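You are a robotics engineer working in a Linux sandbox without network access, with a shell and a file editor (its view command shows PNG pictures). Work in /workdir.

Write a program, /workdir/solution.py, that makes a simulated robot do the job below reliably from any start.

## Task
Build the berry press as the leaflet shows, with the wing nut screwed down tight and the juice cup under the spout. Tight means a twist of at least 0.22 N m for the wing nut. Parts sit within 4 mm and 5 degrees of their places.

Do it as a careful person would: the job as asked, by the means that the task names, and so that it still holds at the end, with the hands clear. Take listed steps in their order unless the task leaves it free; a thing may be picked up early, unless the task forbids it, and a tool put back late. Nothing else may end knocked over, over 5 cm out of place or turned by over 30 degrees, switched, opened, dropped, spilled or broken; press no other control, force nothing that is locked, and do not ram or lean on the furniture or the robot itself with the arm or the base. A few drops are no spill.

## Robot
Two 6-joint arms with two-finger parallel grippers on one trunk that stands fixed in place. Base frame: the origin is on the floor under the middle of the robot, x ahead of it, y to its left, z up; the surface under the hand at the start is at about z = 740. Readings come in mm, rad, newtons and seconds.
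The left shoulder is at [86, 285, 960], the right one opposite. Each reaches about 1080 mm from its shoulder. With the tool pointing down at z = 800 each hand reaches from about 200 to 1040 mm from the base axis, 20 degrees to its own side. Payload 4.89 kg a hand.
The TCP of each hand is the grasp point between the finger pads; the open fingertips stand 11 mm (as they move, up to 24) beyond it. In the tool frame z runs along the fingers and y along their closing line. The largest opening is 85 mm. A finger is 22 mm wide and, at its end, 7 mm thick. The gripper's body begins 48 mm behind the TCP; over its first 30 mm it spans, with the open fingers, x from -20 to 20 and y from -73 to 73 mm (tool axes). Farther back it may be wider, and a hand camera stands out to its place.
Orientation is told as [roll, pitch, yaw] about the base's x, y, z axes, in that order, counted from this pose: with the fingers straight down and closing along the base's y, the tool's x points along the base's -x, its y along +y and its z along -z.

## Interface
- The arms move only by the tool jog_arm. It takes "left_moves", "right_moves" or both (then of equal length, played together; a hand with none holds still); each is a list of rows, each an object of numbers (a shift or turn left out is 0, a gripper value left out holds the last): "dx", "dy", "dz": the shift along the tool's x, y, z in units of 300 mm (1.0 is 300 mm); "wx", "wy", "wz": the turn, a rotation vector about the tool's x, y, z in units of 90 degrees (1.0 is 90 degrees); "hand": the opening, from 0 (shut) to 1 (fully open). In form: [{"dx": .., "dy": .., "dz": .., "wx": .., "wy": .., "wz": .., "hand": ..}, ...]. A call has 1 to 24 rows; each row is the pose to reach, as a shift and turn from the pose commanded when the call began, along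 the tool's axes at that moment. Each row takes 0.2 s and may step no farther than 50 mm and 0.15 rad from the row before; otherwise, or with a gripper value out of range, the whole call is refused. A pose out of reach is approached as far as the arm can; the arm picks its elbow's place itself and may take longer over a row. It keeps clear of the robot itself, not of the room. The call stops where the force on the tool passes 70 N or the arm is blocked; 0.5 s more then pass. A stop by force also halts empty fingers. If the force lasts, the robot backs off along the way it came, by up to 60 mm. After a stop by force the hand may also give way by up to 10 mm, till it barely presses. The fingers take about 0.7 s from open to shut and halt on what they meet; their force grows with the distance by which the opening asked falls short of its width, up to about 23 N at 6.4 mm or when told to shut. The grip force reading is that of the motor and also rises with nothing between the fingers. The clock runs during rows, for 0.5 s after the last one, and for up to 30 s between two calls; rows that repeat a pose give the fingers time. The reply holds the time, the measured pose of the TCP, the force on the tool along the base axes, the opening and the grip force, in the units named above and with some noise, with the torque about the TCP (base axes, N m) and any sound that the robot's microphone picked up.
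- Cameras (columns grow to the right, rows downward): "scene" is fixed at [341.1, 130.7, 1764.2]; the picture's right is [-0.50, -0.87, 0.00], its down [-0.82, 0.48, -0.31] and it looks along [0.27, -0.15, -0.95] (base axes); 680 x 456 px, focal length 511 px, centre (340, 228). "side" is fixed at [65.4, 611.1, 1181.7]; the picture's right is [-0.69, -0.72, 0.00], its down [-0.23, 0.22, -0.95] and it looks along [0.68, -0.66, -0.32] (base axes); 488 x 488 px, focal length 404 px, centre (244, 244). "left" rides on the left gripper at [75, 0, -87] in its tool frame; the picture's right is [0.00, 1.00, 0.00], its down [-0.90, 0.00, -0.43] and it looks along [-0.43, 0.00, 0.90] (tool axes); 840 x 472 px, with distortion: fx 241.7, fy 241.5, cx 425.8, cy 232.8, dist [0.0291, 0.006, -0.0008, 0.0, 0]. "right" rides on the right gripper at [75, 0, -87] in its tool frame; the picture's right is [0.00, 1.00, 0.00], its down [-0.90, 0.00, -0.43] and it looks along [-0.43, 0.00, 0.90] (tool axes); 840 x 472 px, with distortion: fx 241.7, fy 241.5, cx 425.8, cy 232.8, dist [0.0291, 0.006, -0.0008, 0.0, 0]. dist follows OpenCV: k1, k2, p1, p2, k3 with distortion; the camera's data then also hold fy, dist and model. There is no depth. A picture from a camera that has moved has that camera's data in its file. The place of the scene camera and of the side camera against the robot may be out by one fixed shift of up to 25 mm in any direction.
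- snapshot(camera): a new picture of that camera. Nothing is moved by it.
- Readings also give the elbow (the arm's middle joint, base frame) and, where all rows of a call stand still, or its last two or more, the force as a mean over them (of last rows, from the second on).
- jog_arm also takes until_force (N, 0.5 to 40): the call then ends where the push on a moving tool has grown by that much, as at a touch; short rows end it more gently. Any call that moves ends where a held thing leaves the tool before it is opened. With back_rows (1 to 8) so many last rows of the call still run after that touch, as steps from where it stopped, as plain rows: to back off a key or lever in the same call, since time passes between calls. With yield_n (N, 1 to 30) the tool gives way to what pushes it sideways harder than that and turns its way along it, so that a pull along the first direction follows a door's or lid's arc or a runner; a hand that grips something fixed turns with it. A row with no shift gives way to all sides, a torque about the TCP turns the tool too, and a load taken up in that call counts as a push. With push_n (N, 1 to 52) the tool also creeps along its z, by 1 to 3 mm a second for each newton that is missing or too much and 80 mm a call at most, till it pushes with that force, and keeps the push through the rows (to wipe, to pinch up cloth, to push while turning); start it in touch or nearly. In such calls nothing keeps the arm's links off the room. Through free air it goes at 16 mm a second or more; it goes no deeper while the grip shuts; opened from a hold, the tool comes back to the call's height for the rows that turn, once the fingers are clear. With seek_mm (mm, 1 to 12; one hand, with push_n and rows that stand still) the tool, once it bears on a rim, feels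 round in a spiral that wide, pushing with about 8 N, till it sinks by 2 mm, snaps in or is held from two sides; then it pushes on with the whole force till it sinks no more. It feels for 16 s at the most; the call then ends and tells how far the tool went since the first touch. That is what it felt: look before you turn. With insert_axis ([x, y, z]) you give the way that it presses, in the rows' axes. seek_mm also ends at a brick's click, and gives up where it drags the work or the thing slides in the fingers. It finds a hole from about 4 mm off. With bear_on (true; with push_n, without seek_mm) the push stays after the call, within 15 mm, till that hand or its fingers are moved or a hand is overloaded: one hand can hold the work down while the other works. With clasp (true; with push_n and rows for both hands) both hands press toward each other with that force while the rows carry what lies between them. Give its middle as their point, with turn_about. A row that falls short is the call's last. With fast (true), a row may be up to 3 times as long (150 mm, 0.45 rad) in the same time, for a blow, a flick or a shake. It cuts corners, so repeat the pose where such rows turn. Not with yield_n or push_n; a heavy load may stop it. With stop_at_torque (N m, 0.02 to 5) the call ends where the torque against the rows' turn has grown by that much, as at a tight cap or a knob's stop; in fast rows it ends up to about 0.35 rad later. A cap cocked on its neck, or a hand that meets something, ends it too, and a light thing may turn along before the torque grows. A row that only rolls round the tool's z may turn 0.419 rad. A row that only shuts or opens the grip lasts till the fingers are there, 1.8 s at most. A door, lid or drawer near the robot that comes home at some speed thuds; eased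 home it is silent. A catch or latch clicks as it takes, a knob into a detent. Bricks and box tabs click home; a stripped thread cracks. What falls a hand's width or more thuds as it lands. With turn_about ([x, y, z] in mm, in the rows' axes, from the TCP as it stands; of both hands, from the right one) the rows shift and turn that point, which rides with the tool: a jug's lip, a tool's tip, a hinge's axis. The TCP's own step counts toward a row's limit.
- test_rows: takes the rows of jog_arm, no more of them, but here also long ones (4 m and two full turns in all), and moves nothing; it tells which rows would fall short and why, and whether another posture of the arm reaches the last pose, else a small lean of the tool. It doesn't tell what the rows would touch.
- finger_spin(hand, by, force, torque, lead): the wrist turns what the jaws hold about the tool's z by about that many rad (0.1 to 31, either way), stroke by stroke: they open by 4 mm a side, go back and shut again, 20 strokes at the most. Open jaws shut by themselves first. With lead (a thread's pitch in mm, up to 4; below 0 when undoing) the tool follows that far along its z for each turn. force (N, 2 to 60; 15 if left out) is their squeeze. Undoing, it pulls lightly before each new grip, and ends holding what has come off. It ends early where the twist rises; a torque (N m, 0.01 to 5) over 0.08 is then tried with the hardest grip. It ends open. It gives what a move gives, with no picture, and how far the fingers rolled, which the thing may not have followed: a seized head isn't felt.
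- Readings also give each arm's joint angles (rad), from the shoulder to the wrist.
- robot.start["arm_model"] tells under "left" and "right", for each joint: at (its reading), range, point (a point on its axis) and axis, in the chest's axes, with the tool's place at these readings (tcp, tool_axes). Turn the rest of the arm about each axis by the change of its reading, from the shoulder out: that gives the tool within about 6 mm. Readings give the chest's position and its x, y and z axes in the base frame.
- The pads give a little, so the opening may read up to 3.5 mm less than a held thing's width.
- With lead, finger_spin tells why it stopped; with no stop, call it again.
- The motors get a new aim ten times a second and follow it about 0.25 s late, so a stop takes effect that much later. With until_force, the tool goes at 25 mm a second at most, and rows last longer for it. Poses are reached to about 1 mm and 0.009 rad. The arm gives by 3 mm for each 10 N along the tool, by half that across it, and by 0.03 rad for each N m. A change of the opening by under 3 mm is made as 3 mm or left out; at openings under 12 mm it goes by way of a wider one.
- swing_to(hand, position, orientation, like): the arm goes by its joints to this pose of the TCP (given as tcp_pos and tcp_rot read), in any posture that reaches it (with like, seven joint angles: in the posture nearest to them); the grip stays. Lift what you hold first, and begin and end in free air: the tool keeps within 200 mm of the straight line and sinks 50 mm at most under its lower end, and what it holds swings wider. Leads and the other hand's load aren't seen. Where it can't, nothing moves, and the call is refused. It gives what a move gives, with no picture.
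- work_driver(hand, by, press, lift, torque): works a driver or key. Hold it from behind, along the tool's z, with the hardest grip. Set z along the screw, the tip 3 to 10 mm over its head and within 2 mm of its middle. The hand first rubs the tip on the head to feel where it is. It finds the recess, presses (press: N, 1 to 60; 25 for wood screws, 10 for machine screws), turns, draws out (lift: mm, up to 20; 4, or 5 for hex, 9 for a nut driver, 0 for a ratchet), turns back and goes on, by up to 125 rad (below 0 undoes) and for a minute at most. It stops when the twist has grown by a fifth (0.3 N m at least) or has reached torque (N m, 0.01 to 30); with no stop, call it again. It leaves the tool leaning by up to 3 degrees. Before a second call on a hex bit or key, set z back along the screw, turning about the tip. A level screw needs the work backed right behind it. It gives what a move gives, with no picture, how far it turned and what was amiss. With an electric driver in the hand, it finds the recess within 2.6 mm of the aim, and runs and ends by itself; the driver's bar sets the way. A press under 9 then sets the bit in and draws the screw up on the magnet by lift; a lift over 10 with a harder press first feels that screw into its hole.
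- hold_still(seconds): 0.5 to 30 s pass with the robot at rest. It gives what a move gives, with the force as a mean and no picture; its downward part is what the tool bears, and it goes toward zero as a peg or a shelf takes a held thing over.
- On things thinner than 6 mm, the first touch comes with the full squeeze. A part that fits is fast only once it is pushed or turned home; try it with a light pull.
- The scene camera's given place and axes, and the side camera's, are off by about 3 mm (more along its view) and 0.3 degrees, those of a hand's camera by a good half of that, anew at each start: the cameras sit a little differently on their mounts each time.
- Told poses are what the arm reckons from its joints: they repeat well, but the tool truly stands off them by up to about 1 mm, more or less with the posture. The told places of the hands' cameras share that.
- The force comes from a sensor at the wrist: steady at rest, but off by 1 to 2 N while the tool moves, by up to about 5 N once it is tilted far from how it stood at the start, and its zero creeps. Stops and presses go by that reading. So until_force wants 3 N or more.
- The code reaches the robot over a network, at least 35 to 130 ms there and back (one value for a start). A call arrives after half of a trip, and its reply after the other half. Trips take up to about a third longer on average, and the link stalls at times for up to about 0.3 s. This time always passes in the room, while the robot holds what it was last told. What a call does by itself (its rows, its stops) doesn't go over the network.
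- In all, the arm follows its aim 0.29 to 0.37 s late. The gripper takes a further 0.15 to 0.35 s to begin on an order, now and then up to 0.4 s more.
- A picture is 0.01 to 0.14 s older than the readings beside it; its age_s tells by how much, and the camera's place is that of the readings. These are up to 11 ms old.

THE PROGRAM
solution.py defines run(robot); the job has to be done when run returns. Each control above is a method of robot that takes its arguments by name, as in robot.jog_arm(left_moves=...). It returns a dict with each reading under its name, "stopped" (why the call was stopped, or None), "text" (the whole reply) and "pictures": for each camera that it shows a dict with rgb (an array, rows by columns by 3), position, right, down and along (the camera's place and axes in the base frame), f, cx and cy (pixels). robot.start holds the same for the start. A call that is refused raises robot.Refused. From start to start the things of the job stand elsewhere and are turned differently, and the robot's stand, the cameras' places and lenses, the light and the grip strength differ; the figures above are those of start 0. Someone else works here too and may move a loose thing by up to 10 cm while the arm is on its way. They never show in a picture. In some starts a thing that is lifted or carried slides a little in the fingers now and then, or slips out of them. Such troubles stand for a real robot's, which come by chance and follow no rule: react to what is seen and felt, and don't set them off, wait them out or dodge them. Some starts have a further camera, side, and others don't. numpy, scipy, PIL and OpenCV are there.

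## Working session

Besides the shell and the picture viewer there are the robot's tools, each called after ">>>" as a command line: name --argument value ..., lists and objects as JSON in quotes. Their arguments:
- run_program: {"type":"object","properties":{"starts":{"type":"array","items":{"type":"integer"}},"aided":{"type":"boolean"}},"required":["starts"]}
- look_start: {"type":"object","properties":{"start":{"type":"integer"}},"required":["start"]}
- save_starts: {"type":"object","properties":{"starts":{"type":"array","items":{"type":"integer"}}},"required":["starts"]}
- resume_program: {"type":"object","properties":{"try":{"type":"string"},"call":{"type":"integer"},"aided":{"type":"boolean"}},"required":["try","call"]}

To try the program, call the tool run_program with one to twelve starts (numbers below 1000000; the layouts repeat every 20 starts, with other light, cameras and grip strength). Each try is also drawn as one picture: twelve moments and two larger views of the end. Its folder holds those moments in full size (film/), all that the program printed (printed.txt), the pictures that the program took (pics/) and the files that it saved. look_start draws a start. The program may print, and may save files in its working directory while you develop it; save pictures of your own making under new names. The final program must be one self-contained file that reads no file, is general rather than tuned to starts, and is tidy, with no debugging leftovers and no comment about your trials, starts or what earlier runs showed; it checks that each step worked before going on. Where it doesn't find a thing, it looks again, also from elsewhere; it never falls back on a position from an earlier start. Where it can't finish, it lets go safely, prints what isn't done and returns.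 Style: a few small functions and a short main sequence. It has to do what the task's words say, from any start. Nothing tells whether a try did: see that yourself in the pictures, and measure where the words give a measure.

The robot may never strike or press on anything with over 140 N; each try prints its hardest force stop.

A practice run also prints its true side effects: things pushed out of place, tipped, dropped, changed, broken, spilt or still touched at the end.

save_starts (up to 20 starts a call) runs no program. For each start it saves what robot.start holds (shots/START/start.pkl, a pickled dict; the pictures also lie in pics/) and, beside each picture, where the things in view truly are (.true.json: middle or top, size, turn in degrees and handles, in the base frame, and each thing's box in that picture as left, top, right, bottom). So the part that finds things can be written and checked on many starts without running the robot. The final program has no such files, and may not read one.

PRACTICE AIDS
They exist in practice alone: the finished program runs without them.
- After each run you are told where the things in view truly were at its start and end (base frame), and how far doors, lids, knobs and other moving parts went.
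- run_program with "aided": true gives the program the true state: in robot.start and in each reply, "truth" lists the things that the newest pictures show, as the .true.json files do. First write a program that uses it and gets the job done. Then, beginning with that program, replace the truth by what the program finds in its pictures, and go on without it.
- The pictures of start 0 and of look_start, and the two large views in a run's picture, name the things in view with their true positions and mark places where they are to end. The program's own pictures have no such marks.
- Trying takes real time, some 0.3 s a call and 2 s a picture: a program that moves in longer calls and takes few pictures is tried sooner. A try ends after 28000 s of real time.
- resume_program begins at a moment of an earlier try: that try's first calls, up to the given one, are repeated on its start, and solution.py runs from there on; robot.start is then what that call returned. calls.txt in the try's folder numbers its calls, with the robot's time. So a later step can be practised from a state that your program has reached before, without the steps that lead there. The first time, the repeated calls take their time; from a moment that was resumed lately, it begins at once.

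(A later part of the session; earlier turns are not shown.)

```bash
cd /workdir && cat src/d_job.py src/z_dev.py
```

```text
# ---------------------------------------------------------------- the bench

class Bench:
    """The two arms, and what is known of the things on the table."""

    def __init__(self, robot):
        self.left, self.right = Arm(robot, "left"), Arm(robot, "right")
        self.arm = self.left  # the one at work
        self.press = self.rack = None
        self.sockets = list(SOCKETS)  # those of the rack that still hold a stave
        self.bodies = [cylinder(6, FLOOR, ROD_TOP)]  # what stands on the press and hides it
        self.vacated = []  # flat places that parts were taken from
        self.top = None  # the pose of the part last seen in its seat
        self.tight = False

    def place(self, x, y, z):
        """A point by its offset from the rod and its height over the table."""
        return np.array([self.press[0, 3] + x, self.press[1, 3] + y, TABLE + z])

    def park(self, arm):
        home = frame((480, 540 * arm.side, CLEAR + 30))
        if apart(arm.pose, home) > 10:
            arm.rise(CLEAR)
            arm.move(home)

    def use(self, arm):
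        self.park(self.right if arm is self.left else self.left)
        self.arm = arm

    def travel(self, goal, opening=None, within=3.0):
        """Takes the working hand up, across and down; over the rod, if the way leads near it."""
        arm = self.arm
        near = gap(self.press[:2, 3], arm.pose[:2, 3], goal[:2, 3])[0] < 190
        height = max(CLEAR if near else 890, min(arm.pose[2, 3], goal[2, 3]))
        if arm.origin is not None:
            height = max(height, CLEAR - 25 - (arm.load[2, 3] if near else 150))
        arm.rise(height)
        over = shifted(goal, max(height - goal[2, 3], 0) * UP)
        if over[2, 3] > goal[2, 3] + 1:
            arm.move(over, opening=opening)
        arm.move(goal, opening=opening, within=within)

    def hide_press(self, view, pose):
        view.hide(apply(pose, cylinder(95, 74, 76)), TABLE + 50)
        for body in self.bodies:
            view.hide(apply(pose, body))

    def track_press(self, view):
        """Fits the press anew in this view."""
        cover = view.cover
        self.hide_press(view, self.press)
        pose = best_fit(view, press_shape, [fit([view], press_shape, self.press)], 0.5)
        if pose is None:
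            view.cover = cover
            pose = find_press(view)
            if pose is not None:
                self.press = pose
            raise Trouble("the press is not where it was")
        self.press = pose

    def overlooks(self):
        """Views of the press from above, each from another side."""
        arm = self.arm
        for turn in (0, 0.9, -0.9):
            if turn or apart(arm.pose, self.press) > 80:
                self.travel(upright(self.place(0, 0, CLEAR - TABLE), arm.bearing(self.press) + turn))
            arm.rise(CLEAR)
            view = arm.look()
            self.track_press(view)
            yield view


def gap(point, start, end):
    """How near a straight way comes to a point, and where."""
    way = end - start
    nearest = start + way * np.clip((point - start) @ way / max(way @ way, 1e-9), 0, 1)
    return norm(nearest - point), nearest


def survey_press(bench):
    """Finds the press, and learns from it how each hand's camera sits on its mount."""
    bench.use(bench.left)
    for x, y in ((680, 170), (780, 100), (600, 300), (560, 0), (800, 330)):
        bench.left.rise(CLEAR)
        bench.left.move(frame((x, y, CLEAR + 50)), opening=85)
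        bench.press = find_press(bench.left.look())
        if bench.press is not None:
            break
    else:
        raise Trouble("the press is not in sight")
    for arm in (bench.left, bench.right):
        bench.use(arm)
        views = []
        for turn, back, z in ((0, 60, 350), (1.1, 30, 285), (-1.1, 30, 285), (-0.1, 20, 285)):
            yaw = arm.bearing(bench.press) + turn
            bench.travel(upright(bench.place(-back * np.cos(yaw), -back * np.sin(yaw), z), yaw), 85)
            views.append(arm.look())
            bench.hide_press(views[-1], bench.press)
        turns = [bench.press @ upright((0, 0, 0), k * np.pi / 6) for k in range(12)]
        turns = [slide(views[0], press_shape, pose, 6) for pose in turns]
        guess = max(turns, key=lambda pose: sum(quality(view, press_shape, pose) for view in views))
        bench.press = fit(views, press_shape, guess, reaches=(5, 4, 3, 2, 1.5, 1.2), calibrate=True)
        if min(quality(view, press_shape, bench.press) for view in views) < 0.5:
            raise Trouble("the views of the press do not agree")


# ---------------------------------------------------------------- taking a part

def grip_on(kind, pitch):
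    """The hand's pose on a part, in the part's frame, when the hand leans back by the pitch."""
    tip, sin, cos = fingertip(kind.width), np.sin(pitch), np.cos(pitch)
    return frame(((9 - tip) * sin, -61 * (kind is HOOP), kind.clear + tip * cos + 8 * sin), (0, -pitch, 0))


def jaw_opening(kind):
    return kind.width + (26 if kind is HOOP else 18)


def hand_points(kind):
    """Points on the outside of the open gripper and its camera, the fingertips first."""
    half, tip = jaw_opening(kind) / 2, fingertip(kind.width)
    rims = [(9, half, -tip), (9, half + 10, -tip), (11, half + 15, 22 - tip), (12, half + 30, 49 - tip), (40, 70, 70)]
    points = [(x * a, y * b, z) for x, y, z in rims for a in (-1, 0, 1) for b in (-1, 1)]
    return np.array(points + list(product((-100, -55), (-25, 25), (65,))))


def crowding(view, points, obstacles):
    """How deep these points would reach into the obstacles, the tray or the table."""
    depth = sum(np.minimum(radius + 6 - norm(points[:, :2] - pose[:2, 3], axis=1), pose[2, 3] + height + 4 - points[:, 2])
                .clip(0).sum() for pose, radius, height in obstacles)
    red, green, _ = sample(view.image, view.project(points * (1, 1, 0) + (TABLE + 6) * UP)).T ** 2
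    return depth + (np.where(red > 1.08 * green, TRAY, TABLE) + 1 - points[:, 2]).clip(0).sum()


def grips(arm, kind, pose, pitches):
    """The hand poses on the part that the arm reaches, each with how awkward it is."""
    turns = np.arange(0, 2 * np.pi, np.pi / 12)
    if kind is NUT:
        turns = turns[abs(wrap(turns, np.pi)) < 0.55]
    for turn, pitch in product(turns, pitches):
        hand = pose @ upright((0, 0, 0), turn) @ grip_on(kind, pitch)
        if arm.reaches(hand) and arm.reaches(shifted(hand, 60 * UP)):
            yield hand, 25 * pitch + 3 * abs(yaw_of(hand) - yaw_of(arm.pose)) + 12 * (kind is NUT) * abs(wrap(turn, np.pi))


def parts_in_view(bench):
    view = bench.arm.look()
    bench.hide_press(view, bench.press)
    view.hide(apply(bench.press, cylinder(95, 74, ROD_TOP)))
    return view, find_parts(view)


def locate(bench, kind):
    """Looks for a loose part of this kind: over the tray first, then all round the press.

    A second view from aside tells a real part from its drawing on the leaflet.
    """
    spots = [(-55, -420), (105, -420), (-55, -270), (105, -270), (-55, -560), (105, -560), (-130, -100)]
    spots = [(x, y, 285) for x, y in spots + [(-100, 120), (100, 150), (-100, 330), (100, 330)]]
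    spots += [(x, y, 200) for y in (-300, -450, -600) for x in (-120, 0, 105)]
    for x, y, z in spots:
        bench.use(bench.right if y < 0 else bench.left)
        bench.travel(frame(bench.place(x, y, z)), 85)
        view, parts = parts_in_view(bench)
        poses = [pose for found, pose in parts if found is kind]
        if poses:
            bench.travel(frame(bench.place(x - 20, y + np.copysign(70, poses[0][1, 3] - view.tool[1, 3]), z)))
            views = [view, bench.arm.look()]
            for pose in (settle(views, kind, pose) for pose in poses):
                if min(likeness(view, kind, pose) for view in views) > 0.6:
                    return pose
    raise Trouble(f"no {kind.name} is in sight")


def pick(bench, kind, pose, pitches):
    """Takes up the part seen at this pose, looking ever closer in case it is moved."""
    arm = bench.arm
    yaw = arm.bearing(pose)
    z = 900 if apart(pose, bench.press) > 250 else CLEAR
    bench.travel(upright((*pose[:2, 3], z), yaw) @ frame((45, 0, 0)), 85)
    overhead, parts = parts_in_view(bench)
    pose = min((at for found, at in parts if found is kind), key=lambda at: apart(at, pose), default=pose)
    obstacles = [(at, found.radius, found.height) for found, at in parts if apart(at, pose) > 15]
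    obstacles += [(bench.press, 100, 80), (bench.press, 72, ROD_TOP + 20)]
    for look in range(2):
        options = grips(arm, kind, pose, pitches)
        options = [(cost + crowding(overhead, apply(hand, hand_points(kind)), obstacles), hand) for hand, cost in options]
        if not options:
            raise Trouble(f"the {kind.name} is out of reach")
        hand = min(options, key=lambda option: option[0])[1]
        arm.move(shifted(hand, (58 - kind.clear) * pose[:3, 2]), opening=jaw_opening(kind), within=1.0)
        if look == 0:
            pose = find_again([overhead, arm.look()], kind, pose)
    if arm.feel(hand, 5):
        arm.move(shifted(arm.pose, 1.5 * UP))
    now = find_again([arm.look()], kind, pose)
    if apart(now, pose) > 5:
        raise Trouble(f"the {kind.name} has moved")
    arm.take(pose, kind.width)
    if norm(tilt_of(pose)) < 0.01 and kind.radius > 40:
        bench.vacated.append(pose)
    if apart(pose, bench.press) < 128 + kind.radius:  # out from under the spout or the rim
        arm.move(shifted(arm.pose, 3 * UP))
        arm.feel(shifted(arm.pose, 25 * (pose - bench.press)[:3, 3] * (1, 1, 0) / apart(pose, bench.press)), 5)
    arm.move(shifted(arm.pose, 40 * pose[:3, 2]))


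def set_down(bench, hand):
    """Lowers the load at this pose of the hand until it stands, and lets it go."""
    arm = bench.arm
    bench.travel(shifted(hand, 35 * UP), within=0.7)
    arm.feel(shifted(hand, -2 * UP), 4)
    arm.release(min(arm.width + 16, 85))
    arm.move(shifted(arm.pose, 50 * UP))


def fetch(bench, kind, at, heading):
    """Gets a part into a hand that reaches this place; heading gives an arm's yaw there.

    What only the right hand reaches is first set down nearer, if only the left one can deliver it.
    """
    pose = locate(bench, kind)
    choice = PITCHES[2:] if kind is CUP else PITCHES
    for ferried in (False, True):
        for arm in (bench.right, bench.left):
            pitches = [p for p in choice if arm.reaches(arm.holding(at, heading(arm), inv(grip_on(kind, p))))]
            if norm(pose[:2, 3] - arm.base[:2]) < 960 + 80 * (arm is bench.right) and any(grips(arm, kind, pose, pitches)):
                bench.use(arm)
                return pick(bench, kind, pose, pitches)
        if ferried or not bench.vacated:
            raise Trouble(f"neither hand can take the {kind.name} to its place")
        bench.use(bench.right)
        pick(bench, kind, pose, PITCHES)
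        pose = bench.vacated[0]
        set_down(bench, bench.right.holding(pose[:3, 3], 0))


# ---------------------------------------------------------------- fitting a part

def check_load(bench, kind):
    """Sees, in one picture, how the part lies in the fingers and where the press stands."""
    arm, shape = bench.arm, part_shape(kind)
    view = arm.look()
    pads = arm.pose @ frame((0, 0, -15))
    rolls = np.arange(-0.05, 0.26, 0.05) if kind is HOOP else [0]
    slips = [np.r_[-drop * UP, arm.pose[:3, :2] @ (-roll, pitch)]
             for drop, roll, pitch in product(range(-2, 13, 2), rolls, np.arange(-0.15, 0.16, 0.05))]
    guesses = [nudged(pads, slip) @ inv(pads) @ arm.held for slip in slips]
    guess = max(guesses, key=lambda p: quality(view, shape, p, 0.15) - 0.3 * norm(tilt_of(p)))
    pose = best_fit(view, shape, [fit([view], shape, guess, (1.5, 1.5, 1.5, 0.03, 0.03, 0.05 * (kind is NUT)))], 0.4)
    if pose is not None:
        arm.load = inv(arm.pose) @ pose
    if kind is not HOOP:
        arm.load[1, 3] = 0
        view.hide(apply(arm.held, cylinder(kind.radius + 1, 0, kind.height)))
    else:
        for piece in hoop_pieces(0):
            view.hide(apply(arm.held, piece))
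    bench.track_press(view)


def feed(arm, at, yaw, rim, end, force):
    """Lowers the load past a rim to the end height; where it lands on the rim, tries a little aside."""
    rings = [(0, 0)] + [(r, a) for r, count in ((1.4, 6), (2.8, 10)) for a in np.arange(count) * 2 * np.pi / count]
    for radius, way in rings:
        x, y = at[0] + radius * np.cos(way), at[1] + radius * np.sin(way)
        arm.move(arm.holding((x, y, max(rim + 5, arm.held[2, 3])), yaw), within=0.8)
        touched = arm.feel(arm.holding((x, y, end), yaw), force)
        if not touched or arm.held[2, 3] < rim - 4:
            return
        arm.move(shifted(arm.pose, 5 * UP))
    raise Trouble("the part does not go in")


def stack(bench, kind, seat):
    """Brings a round part down over the rod, to its seat or as far as the hand can follow it."""
    rim = TABLE + (STAVE_TOP if kind is HOOP else ROD_TOP)
    fetch(bench, kind, bench.place(0, 0, ROD_TOP + 8), lambda arm: arm.bearing(bench.press))
    arm = bench.arm
    yaw = arm.bearing(bench.press)
    bench.travel(arm.holding(bench.place(0, 0, ROD_TOP + 30), yaw))
    check_load(bench, kind)
    start = arm.holding(bench.place(0, 0, rim - TABLE + 8), yaw)
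    arm.move(start)
    lowest = LOWEST - (start[2, 3] - rim - 8)
    feed(arm, bench.press[:2, 3], yaw, rim, max(TABLE + seat - 1, lowest), 5)
    arm.release(kind.width + 17)


def see_seated(view, kind, goal):
    """The part's pose, if it is seen to sit on the rod at this goal."""
    view.hide(apply(goal, cylinder(6.5, kind.rings[0][1], TABLE + ROD_TOP + 1 - goal[2, 3])))
    shape = part_shape(kind) if kind is NUT else lambda eye: ring_outline(kind)
    turns = np.arange(0, np.pi, 0.08) if kind is NUT else [0]
    guesses = [goal @ upright(rise * UP, turn) for rise, turn in product(range(-4, 13, 2), turns)]
    guess = max(guesses, key=lambda pose: quality(view, shape, pose, 0.15))
    pose = best_fit(view, shape, [fit([view], shape, guess, (1, 1, 2, 0.03, 0.03, 0.05 * (kind is NUT)))], 0.46)
    if pose is not None and apart(pose, goal) < 3 and abs(pose - goal)[2, 3] < 4 + kind.radius / 15:
        return pose if norm(tilt_of(pose)) < 0.08 else None
    return None


def stacked(bench, kind, seat):
    for view in bench.overlooks():
        pose = see_seated(view, kind, bench.press @ frame((0, 0, seat)))
        if pose is not None:
            bench.top = pose
            bench.bodies += hoop_pieces(seat) if kind is HOOP else [cylinder(kind.foot + 1, seat, seat + kind.rings[0][1])]
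            return True
    return False


# ---------------------------------------------------------------- the staves

def pocket(number):
    """A stave's pose in this pocket of the press, counted from the spout."""
    return upright((0, 0, 0), number * np.pi / 6) @ upright((POCKET_RADIUS, 0, STAVE_TOP - STAVE[2]), np.pi / 2)


def locate_rack(bench):
    for x, y in ((30, 230), (-80, 300), (110, 300), (30, 420)):
        bench.travel(frame(bench.place(x, y, CLEAR - TABLE + 30)), 85)
        bench.rack = find_rack(bench.arm.look(), bench.sockets)
        if bench.rack is not None:
            return
    raise Trouble("the rack is not in sight")


def take_stave(bench):
    arm = bench.arm
    if not bench.sockets:
        raise Trouble("no stave is left in the rack")
    if bench.rack is None:
        locate_rack(bench)
    expected = bench.rack @ frame((*bench.sockets[0], 0))
    grip = frame((0, 0, STAVE[2] + 8))
    bench.travel(expected @ grip @ frame((0, 0, 28)), 28)
    stave = see_stave(arm.look(), expected, 6)
    if stave is None:
        bench.rack, bench.sockets = None, bench.sockets[1:] + bench.sockets[:1]
        raise Trouble("the stave is not in its socket")
    arm.move(stave @ grip @ frame((0, 0, 24)), within=1.0)
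    if arm.feel(stave @ grip, 5):
        bench.rack = None
        raise Trouble("the fingers met something beside the stave")
    arm.take(stave, STAVE[1])
    arm.load = frame((arm.load[0, 3], 0, arm.load[2, 3]), (0, Rotation.from_matrix(arm.load[:3, :3]).as_rotvec()[1], 0))
    bench.sockets.pop(0)


def carry_round(bench, goal, yaw, radius):
    """Carries a stave low, outside the ring of pockets, to the side of the press where its goal lies."""
    arm, here = bench.arm, bench.arm.held
    low, high = TRAY + 40, TABLE + FLOOR + 18
    first = np.arctan2(*(here - bench.press)[1::-1, 3])
    sweep = wrap(np.arctan2(*(goal - bench.press)[1::-1, 3]) - first)
    way = [(*here[:2, 3], low), (here[0, 3], bench.press[1, 3] + 140, low)] if here[1, 3] > bench.press[1, 3] + 165 else []
    way += [(*(way[-1][:2] if way else here[:2, 3]), high)]
    arm.move(arm.holding(way[0], yaw_of(arm.pose)))
    goals = [arm.holding(at, yaw_of(arm.pose)) for at in way[1:]]
    for share in np.linspace(0, 1, int(abs(sweep) / 0.3) + 2):
        angle = first + share * sweep
        at = bench.place(radius * np.cos(angle), radius * np.sin(angle), high - TABLE)
        goals.append(arm.holding(at, yaw_of(arm.pose) + share * (yaw - yaw_of(arm.pose))))
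    arm.move(*goals)


def sink_stave(arm, at, yaw):
    """Lowers the stave into its pocket, stirring it if it catches in the funnel; tells whether it is in."""
    rim = TABLE + FLOOR
    arm.move(arm.holding((*at, rim + 18), yaw), within=0.9)
    end = arm.holding((*at, LOWEST + arm.load[2, 3]), yaw)
    if arm.feel(end, 5) and arm.held[2, 3] > rim - 6:
        caught = arm.held[2, 3]
        stir = [np.r_[min(a, 2.5) * np.cos(a), min(a, 2.5) * np.sin(a), -4, 0, 0, 0] for a in np.arange(1, 19) * np.pi / 6]
        arm.jog(stir + [np.r_[0, 0, -4, 0, 0, 0]] * 2)
        if caught - arm.held[2, 3] < 2.5:
            if abs(caught - rim) < 7:
                arm.load = arm.load @ frame((0, 0, rim - 0.5 - arm.held[2, 3]))
            return False
        arm.feel(shifted(arm.pose, (LOWEST - arm.pose[2, 3]) * UP), 6)
    return arm.held[2, 3] < rim - 4.5


def set_stave(bench, number):
    """Takes a stave from the rack, carries it round the press and stands it in a pocket."""
    bench.use(bench.left)
    take_stave(bench)
    arm, outside = bench.arm, pocket(number) @ frame((0, -22, 40))
    yaw = wrap(yaw_of(bench.press @ outside), np.pi)
    carry_round(bench, bench.press @ outside, yaw, POCKET_RADIUS + 22)
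    for attempt in range(8):
        view = arm.look()
        arm.load = inv(arm.pose) @ see_held_stave(view, arm.held)
        view.hide(apply(arm.held, box(STAVE + 2)))
        bench.track_press(view)
        goal = bench.press @ pocket(number)
        aside = 1.3 * (attempt > 1) * np.array([np.cos(2.4 * attempt), np.sin(2.4 * attempt)])
        if sink_stave(arm, goal[:2, 3] + aside, yaw + wrap(yaw_of(goal) - yaw, np.pi)):
            return arm.release(18)
        arm.move(shifted(arm.pose, 24 * UP))
        arm.move(arm.holding((bench.press @ outside)[:3, 3], yaw))
    raise Trouble("the stave does not go in")


def stave_set(bench, number):
    for view in bench.overlooks():
        goal = bench.press @ pocket(number)
        pose = see_stave(view, goal, 8, 0.6)
        if pose is not None and apart(pose, goal) < 3.5:
            bench.bodies.append(apply(pocket(number) @ frame((0, 0, 22)), box(STAVE + (2, 2, -22))))
            return True
    return False


# ---------------------------------------------------------------- the nut and the cup

def screw_down(bench):
    """Turns the nut by half turns until it bears on the washer, then draws it tight."""
    arm = bench.left
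    bench.use(arm)
    next(bench.overlooks())
    last = arm.bearing(bench.press) - np.pi / 2
    yaw = last + (yaw_of(bench.top) - last - 0.2) % np.pi + 0.2
    hub = bench.place(0, 0, SEAT_NUT + 28.5)
    arm.move(upright((*hub[:2], CLEAR), yaw), opening=85)
    for stroke in range(20):
        arm.move(upright(hub, yaw), within=0.7)
        zero = arm.twist
        arm.grip(0)
        if abs(arm.width - NUT.width) > 4:
            raise Trouble("the jaws did not close on the hub of the nut")
        turn = np.linspace(0, last - yaw, int((yaw - last) / 0.26) + 2)[1:]
        if arm.jog([np.r_[0, 0, 0, 0, 0, angle] for angle in turn], push_n=3, stop_at_torque=0.12):
            break
        arm.grip(85)
        arm.jog([np.r_[0, 0, 0, 0, 0, angle] for angle in np.linspace(0, np.pi, 10)[1:]])
        yaw = last + np.pi
    for _ in range(40):
        if abs(arm.twist - zero) >= TIGHT:
            bench.tight = True
            break
        arm.jog([np.r_[0, 0, 0, 0, 0, -0.03]] * 2)
    arm.grip(85)


def screwed_down(bench):
    return bench.tight and stacked(bench, NUT, SEAT_NUT)


def set_cup(bench):
    """Slides the cup in under the spout."""
    def heading(arm):
        inward = yaw_of(bench.press @ upright((0, 0, 0), np.pi))
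        return np.clip(arm.bearing(bench.press), inward - 0.4, inward + 0.4)

    def hand(distance, z):
        return bench.arm.holding(apply(bench.press, (distance, 0, z)), heading(bench.arm))

    fetch(bench, CUP, apply(bench.press, (CUP_DISTANCE + 21, 0, 60)), heading)
    arm = bench.arm
    bench.travel(hand(CUP_DISTANCE + 40, 130))
    check_load(bench, CUP)
    arm.move(hand(CUP_DISTANCE + 22, 40), within=0.7)
    for distance, z in ((22, 15), (13, 9.5), (0, 8)):
        if arm.feel(hand(CUP_DISTANCE + distance, z), 4):
            arm.move(hand(CUP_DISTANCE + 22, 16))
            raise Trouble("the cup met something on its way in")
    arm.move(hand(CUP_DISTANCE, 8), within=0.5)
    arm.feel(hand(CUP_DISTANCE, TONGUE - 3), 3, 2)
    arm.release(72)
    arm.move(shifted(arm.pose, bench.press[:3, :3] @ (12, 0, 50)))
    arm.move(shifted(arm.pose, bench.press[:3, :3] @ (25, 0, 70)))


def cup_set(bench):
    arm = bench.arm
    goal = bench.press @ frame((CUP_DISTANCE, 0, TONGUE))
    if apart(arm.pose, goal) > 60:
        bench.travel(upright(apply(goal, (40, 0, 160)), arm.bearing(goal)))
    view, shape = arm.look(), part_shape(CUP)
    bench.track_press(view)
    goal = bench.press @ frame((CUP_DISTANCE, 0, TONGUE))
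    pose = best_fit(view, shape, [fit([view], shape, slide(view, shape, goal, 8))], 0.45)
    return pose is not None and apart(pose, goal) < 3.5


# ---------------------------------------------------------------- the job

def let_go(bench):
    """Puts back what the working hand still holds."""
    if bench.arm.origin is not None:
        set_down(bench, bench.arm.origin)


def achieve(bench, do, done, *arguments):
    """Makes several attempts at a step, and tells whether it is then seen to be done."""
    for _ in range(ATTEMPTS):
        try:
            try:
                do(bench, *arguments)
            except Trouble as trouble:
                print(f"Trouble: {trouble}")
                let_go(bench)
            if done(bench, *arguments):
                return True
        except Trouble as trouble:
            print(f"Trouble: {trouble}")
    return False


def run(robot):
    bench = Bench(robot)
    steps = [("finding the press", survey_press, lambda bench: bench.press is not None)]
    steps += [("pressing board", stack, stacked, BOARD, FLOOR)]
    steps += [(f"stave {k + 1}", set_stave, stave_set, n) for k, n in enumerate((6, 5, 7, 4, 8, 3, 9, 2, 10, 1, 11, 0))]
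    steps += [("hoop", stack, stacked, HOOP, SEAT_HOOP)]
    steps += [(f"spacer {k + 1}", stack, stacked, SPACER, FLOOR + BOARD.height + k * SPACER.height) for k in range(3)]
    steps += [("washer", stack, stacked, WASHER, SEAT_NUT - WASHER.height),
              ("wing nut", stack, stacked, NUT, SEAT_NUT + 10),
              ("tightening the nut", screw_down, screwed_down),
              ("juice cup", set_cup, cup_set)]
    while steps and achieve(bench, *steps[0][1:]):
        steps.pop(0)
    for arm in (bench.left, bench.right):
        bench.park(arm)
    print("Not done: " + ", ".join(step[0] for step in steps) if steps else "The press is built.")


# ======== dev wrapper ========
import pickle as _pk, time as _time, traceback as _tb
_N = []; _T = []; _V = []; _S = {'n': 0, 't': 0, 'truth': None, 'depth': 0}
_print = print
def _flush(): open('notes.txt', 'w').write('\n'.join(_N) + '\n')
def note(*a): _N.append('%4d %6.1f ' % (_S['n'], _S['t']) + '  ' * _S['depth'] + ' '.join(map(str, a))); _flush()
def print(*a): note('PRINT', *a); _print('%.0f' % _S['t'], *a)
def _f(x):
    if isinstance(x, np.ndarray) and x.shape == (4, 4):
        return '[%.1f %.1f %.1f y%.3f t%.3f,%.3f]' % (*x[:3, 3], yaw_of(x), *tilt_of(x)[:2])
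    if isinstance(x, Kind): return x.name
    if isinstance(x, View): return 'v%d' % x.n
    if isinstance(x, Arm): return x.name
    if isinstance(x, Bench) or callable(x): return ''
    if isinstance(x, (list, tuple)): return '(' + ' '.join(map(_f, x)) + ')'
    if isinstance(x, np.ndarray): return str(x.round(2).tolist()) if x.size < 8 else 'arr'
    if isinstance(x, float): return '%.3f' % x
    return str(x)
class _Proxy:
    def __init__(s, r): s.r = r; s.start = r.start; s.Refused = r.Refused
    def __getattr__(s, k):
        def call(**kw):
            r = getattr(s.r, k)(**kw); _S['n'] += 1; _S['t'] = r.get('time', _S['t'])
            if r.get('truth'): _S['truth'] = r['truth']
            _T.append({a: b for a, b in r.items() if a != 'pictures'})
            if k != 'snapshot':
                n = 'left' if 'left_moves' in kw else 'right'
                extra = ' / '.join(l[:70] for l in r['text'].split('\n') if l.startswith(('heard', 'stopped', 'row', 'fell')))
                if extra: note('!', n, r[n + '_tcp_pos'], 'F', r[n + '_wrist_force'], 'w', r[n + '_grip_width'], extra)
            return r
        return call
def _trace(owner, name, after=None, enter=False):
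    fn = owner[name] if isinstance(owner, dict) else getattr(owner, name)
    def w(*a, **k):
        if enter: note('>', name, *map(_f, a)); _S['depth'] += 1
        try: r = fn(*a, **k)
        finally: _S['depth'] -= enter
        if after: after(r, *a, **k)
        return r
    owner.__setitem__(name, w) if isinstance(owner, dict) else setattr(owner, name, w)
def _true(name, pose):
    ts = [t for t in _S['truth'] or [] if t['name'].startswith(name[:4])]
    if not ts: return ''
    t = min(ts, key=lambda t: norm(np.array(t['centre'][:2]) - pose[:2, 3]))
    return 'TRUE %s t%s' % (t['centre'], t['tilt'])
def _look(v, arm):
    v.n = _S['n']; _V.append(dict(n=v.n, arm=arm.name, pose=arm.pose, width=arm.width, mount=arm.mount, load=arm.load))
def _best(r, view, shape, poses, least):
    q = max([(quality(view, shape, p, .15), i) for i, p in enumerate(poses)], default=(0, None))
    note('fit', _f(view), shape.__name__[:6], '%.2f' % q[0], 'OK' if r is not None else 'NO', '' if q[1] is None else _f(poses[q[1]]))
_G = globals()
_trace(Arm, 'look', _look)
_trace(_G, 'best_fit', _best)
_trace(_G, 'find_parts', lambda r, v: note('parts', _f(v), *['%s%s %.2f' % (k.name[:4], _f(p), likeness(v, k, p)) for k, p in r]))
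_trace(_G, 'find_again', lambda r, vs, k, p: note('again', _f(vs), _f(r), '%.2f' % likeness(vs[-1], k, r), _true(k.name, r)))
_trace(_G, 'survey_press', lambda r, b: note('mounts', _f(b.left.mount), _f(b.right.mount), _f(b.press)))
_trace(_G, 'check_load', lambda r, b, k: note('load', _f(b.arm.load), _f(b.arm.pose @ b.arm.load), _true(k.name, b.arm.pose)))
_trace(Arm, 'take', lambda r, arm, p, w: note('take', _f(arm.pose), 'w', arm.width, 'load', _f(arm.load)))
_trace(Arm, 'release', lambda r, arm, o: note('release', _f(arm.pose)))
_trace(_G, 'achieve', lambda r, *a: note('=' * 8, r), enter=True)
_run = run
def run(robot):
    t0 = _time.time()
    try: _run(_Proxy(robot))
    except Exception: note(_tb.format_exc()); _print(_tb.format_exc()[-600:])
    finally: _pk.dump(_T, open('trace.pkl', 'wb')); _pk.dump(_V, open('views.pkl', 'wb')); _print('sim', _S['t'], 'real', round(_time.time() - t0))
```

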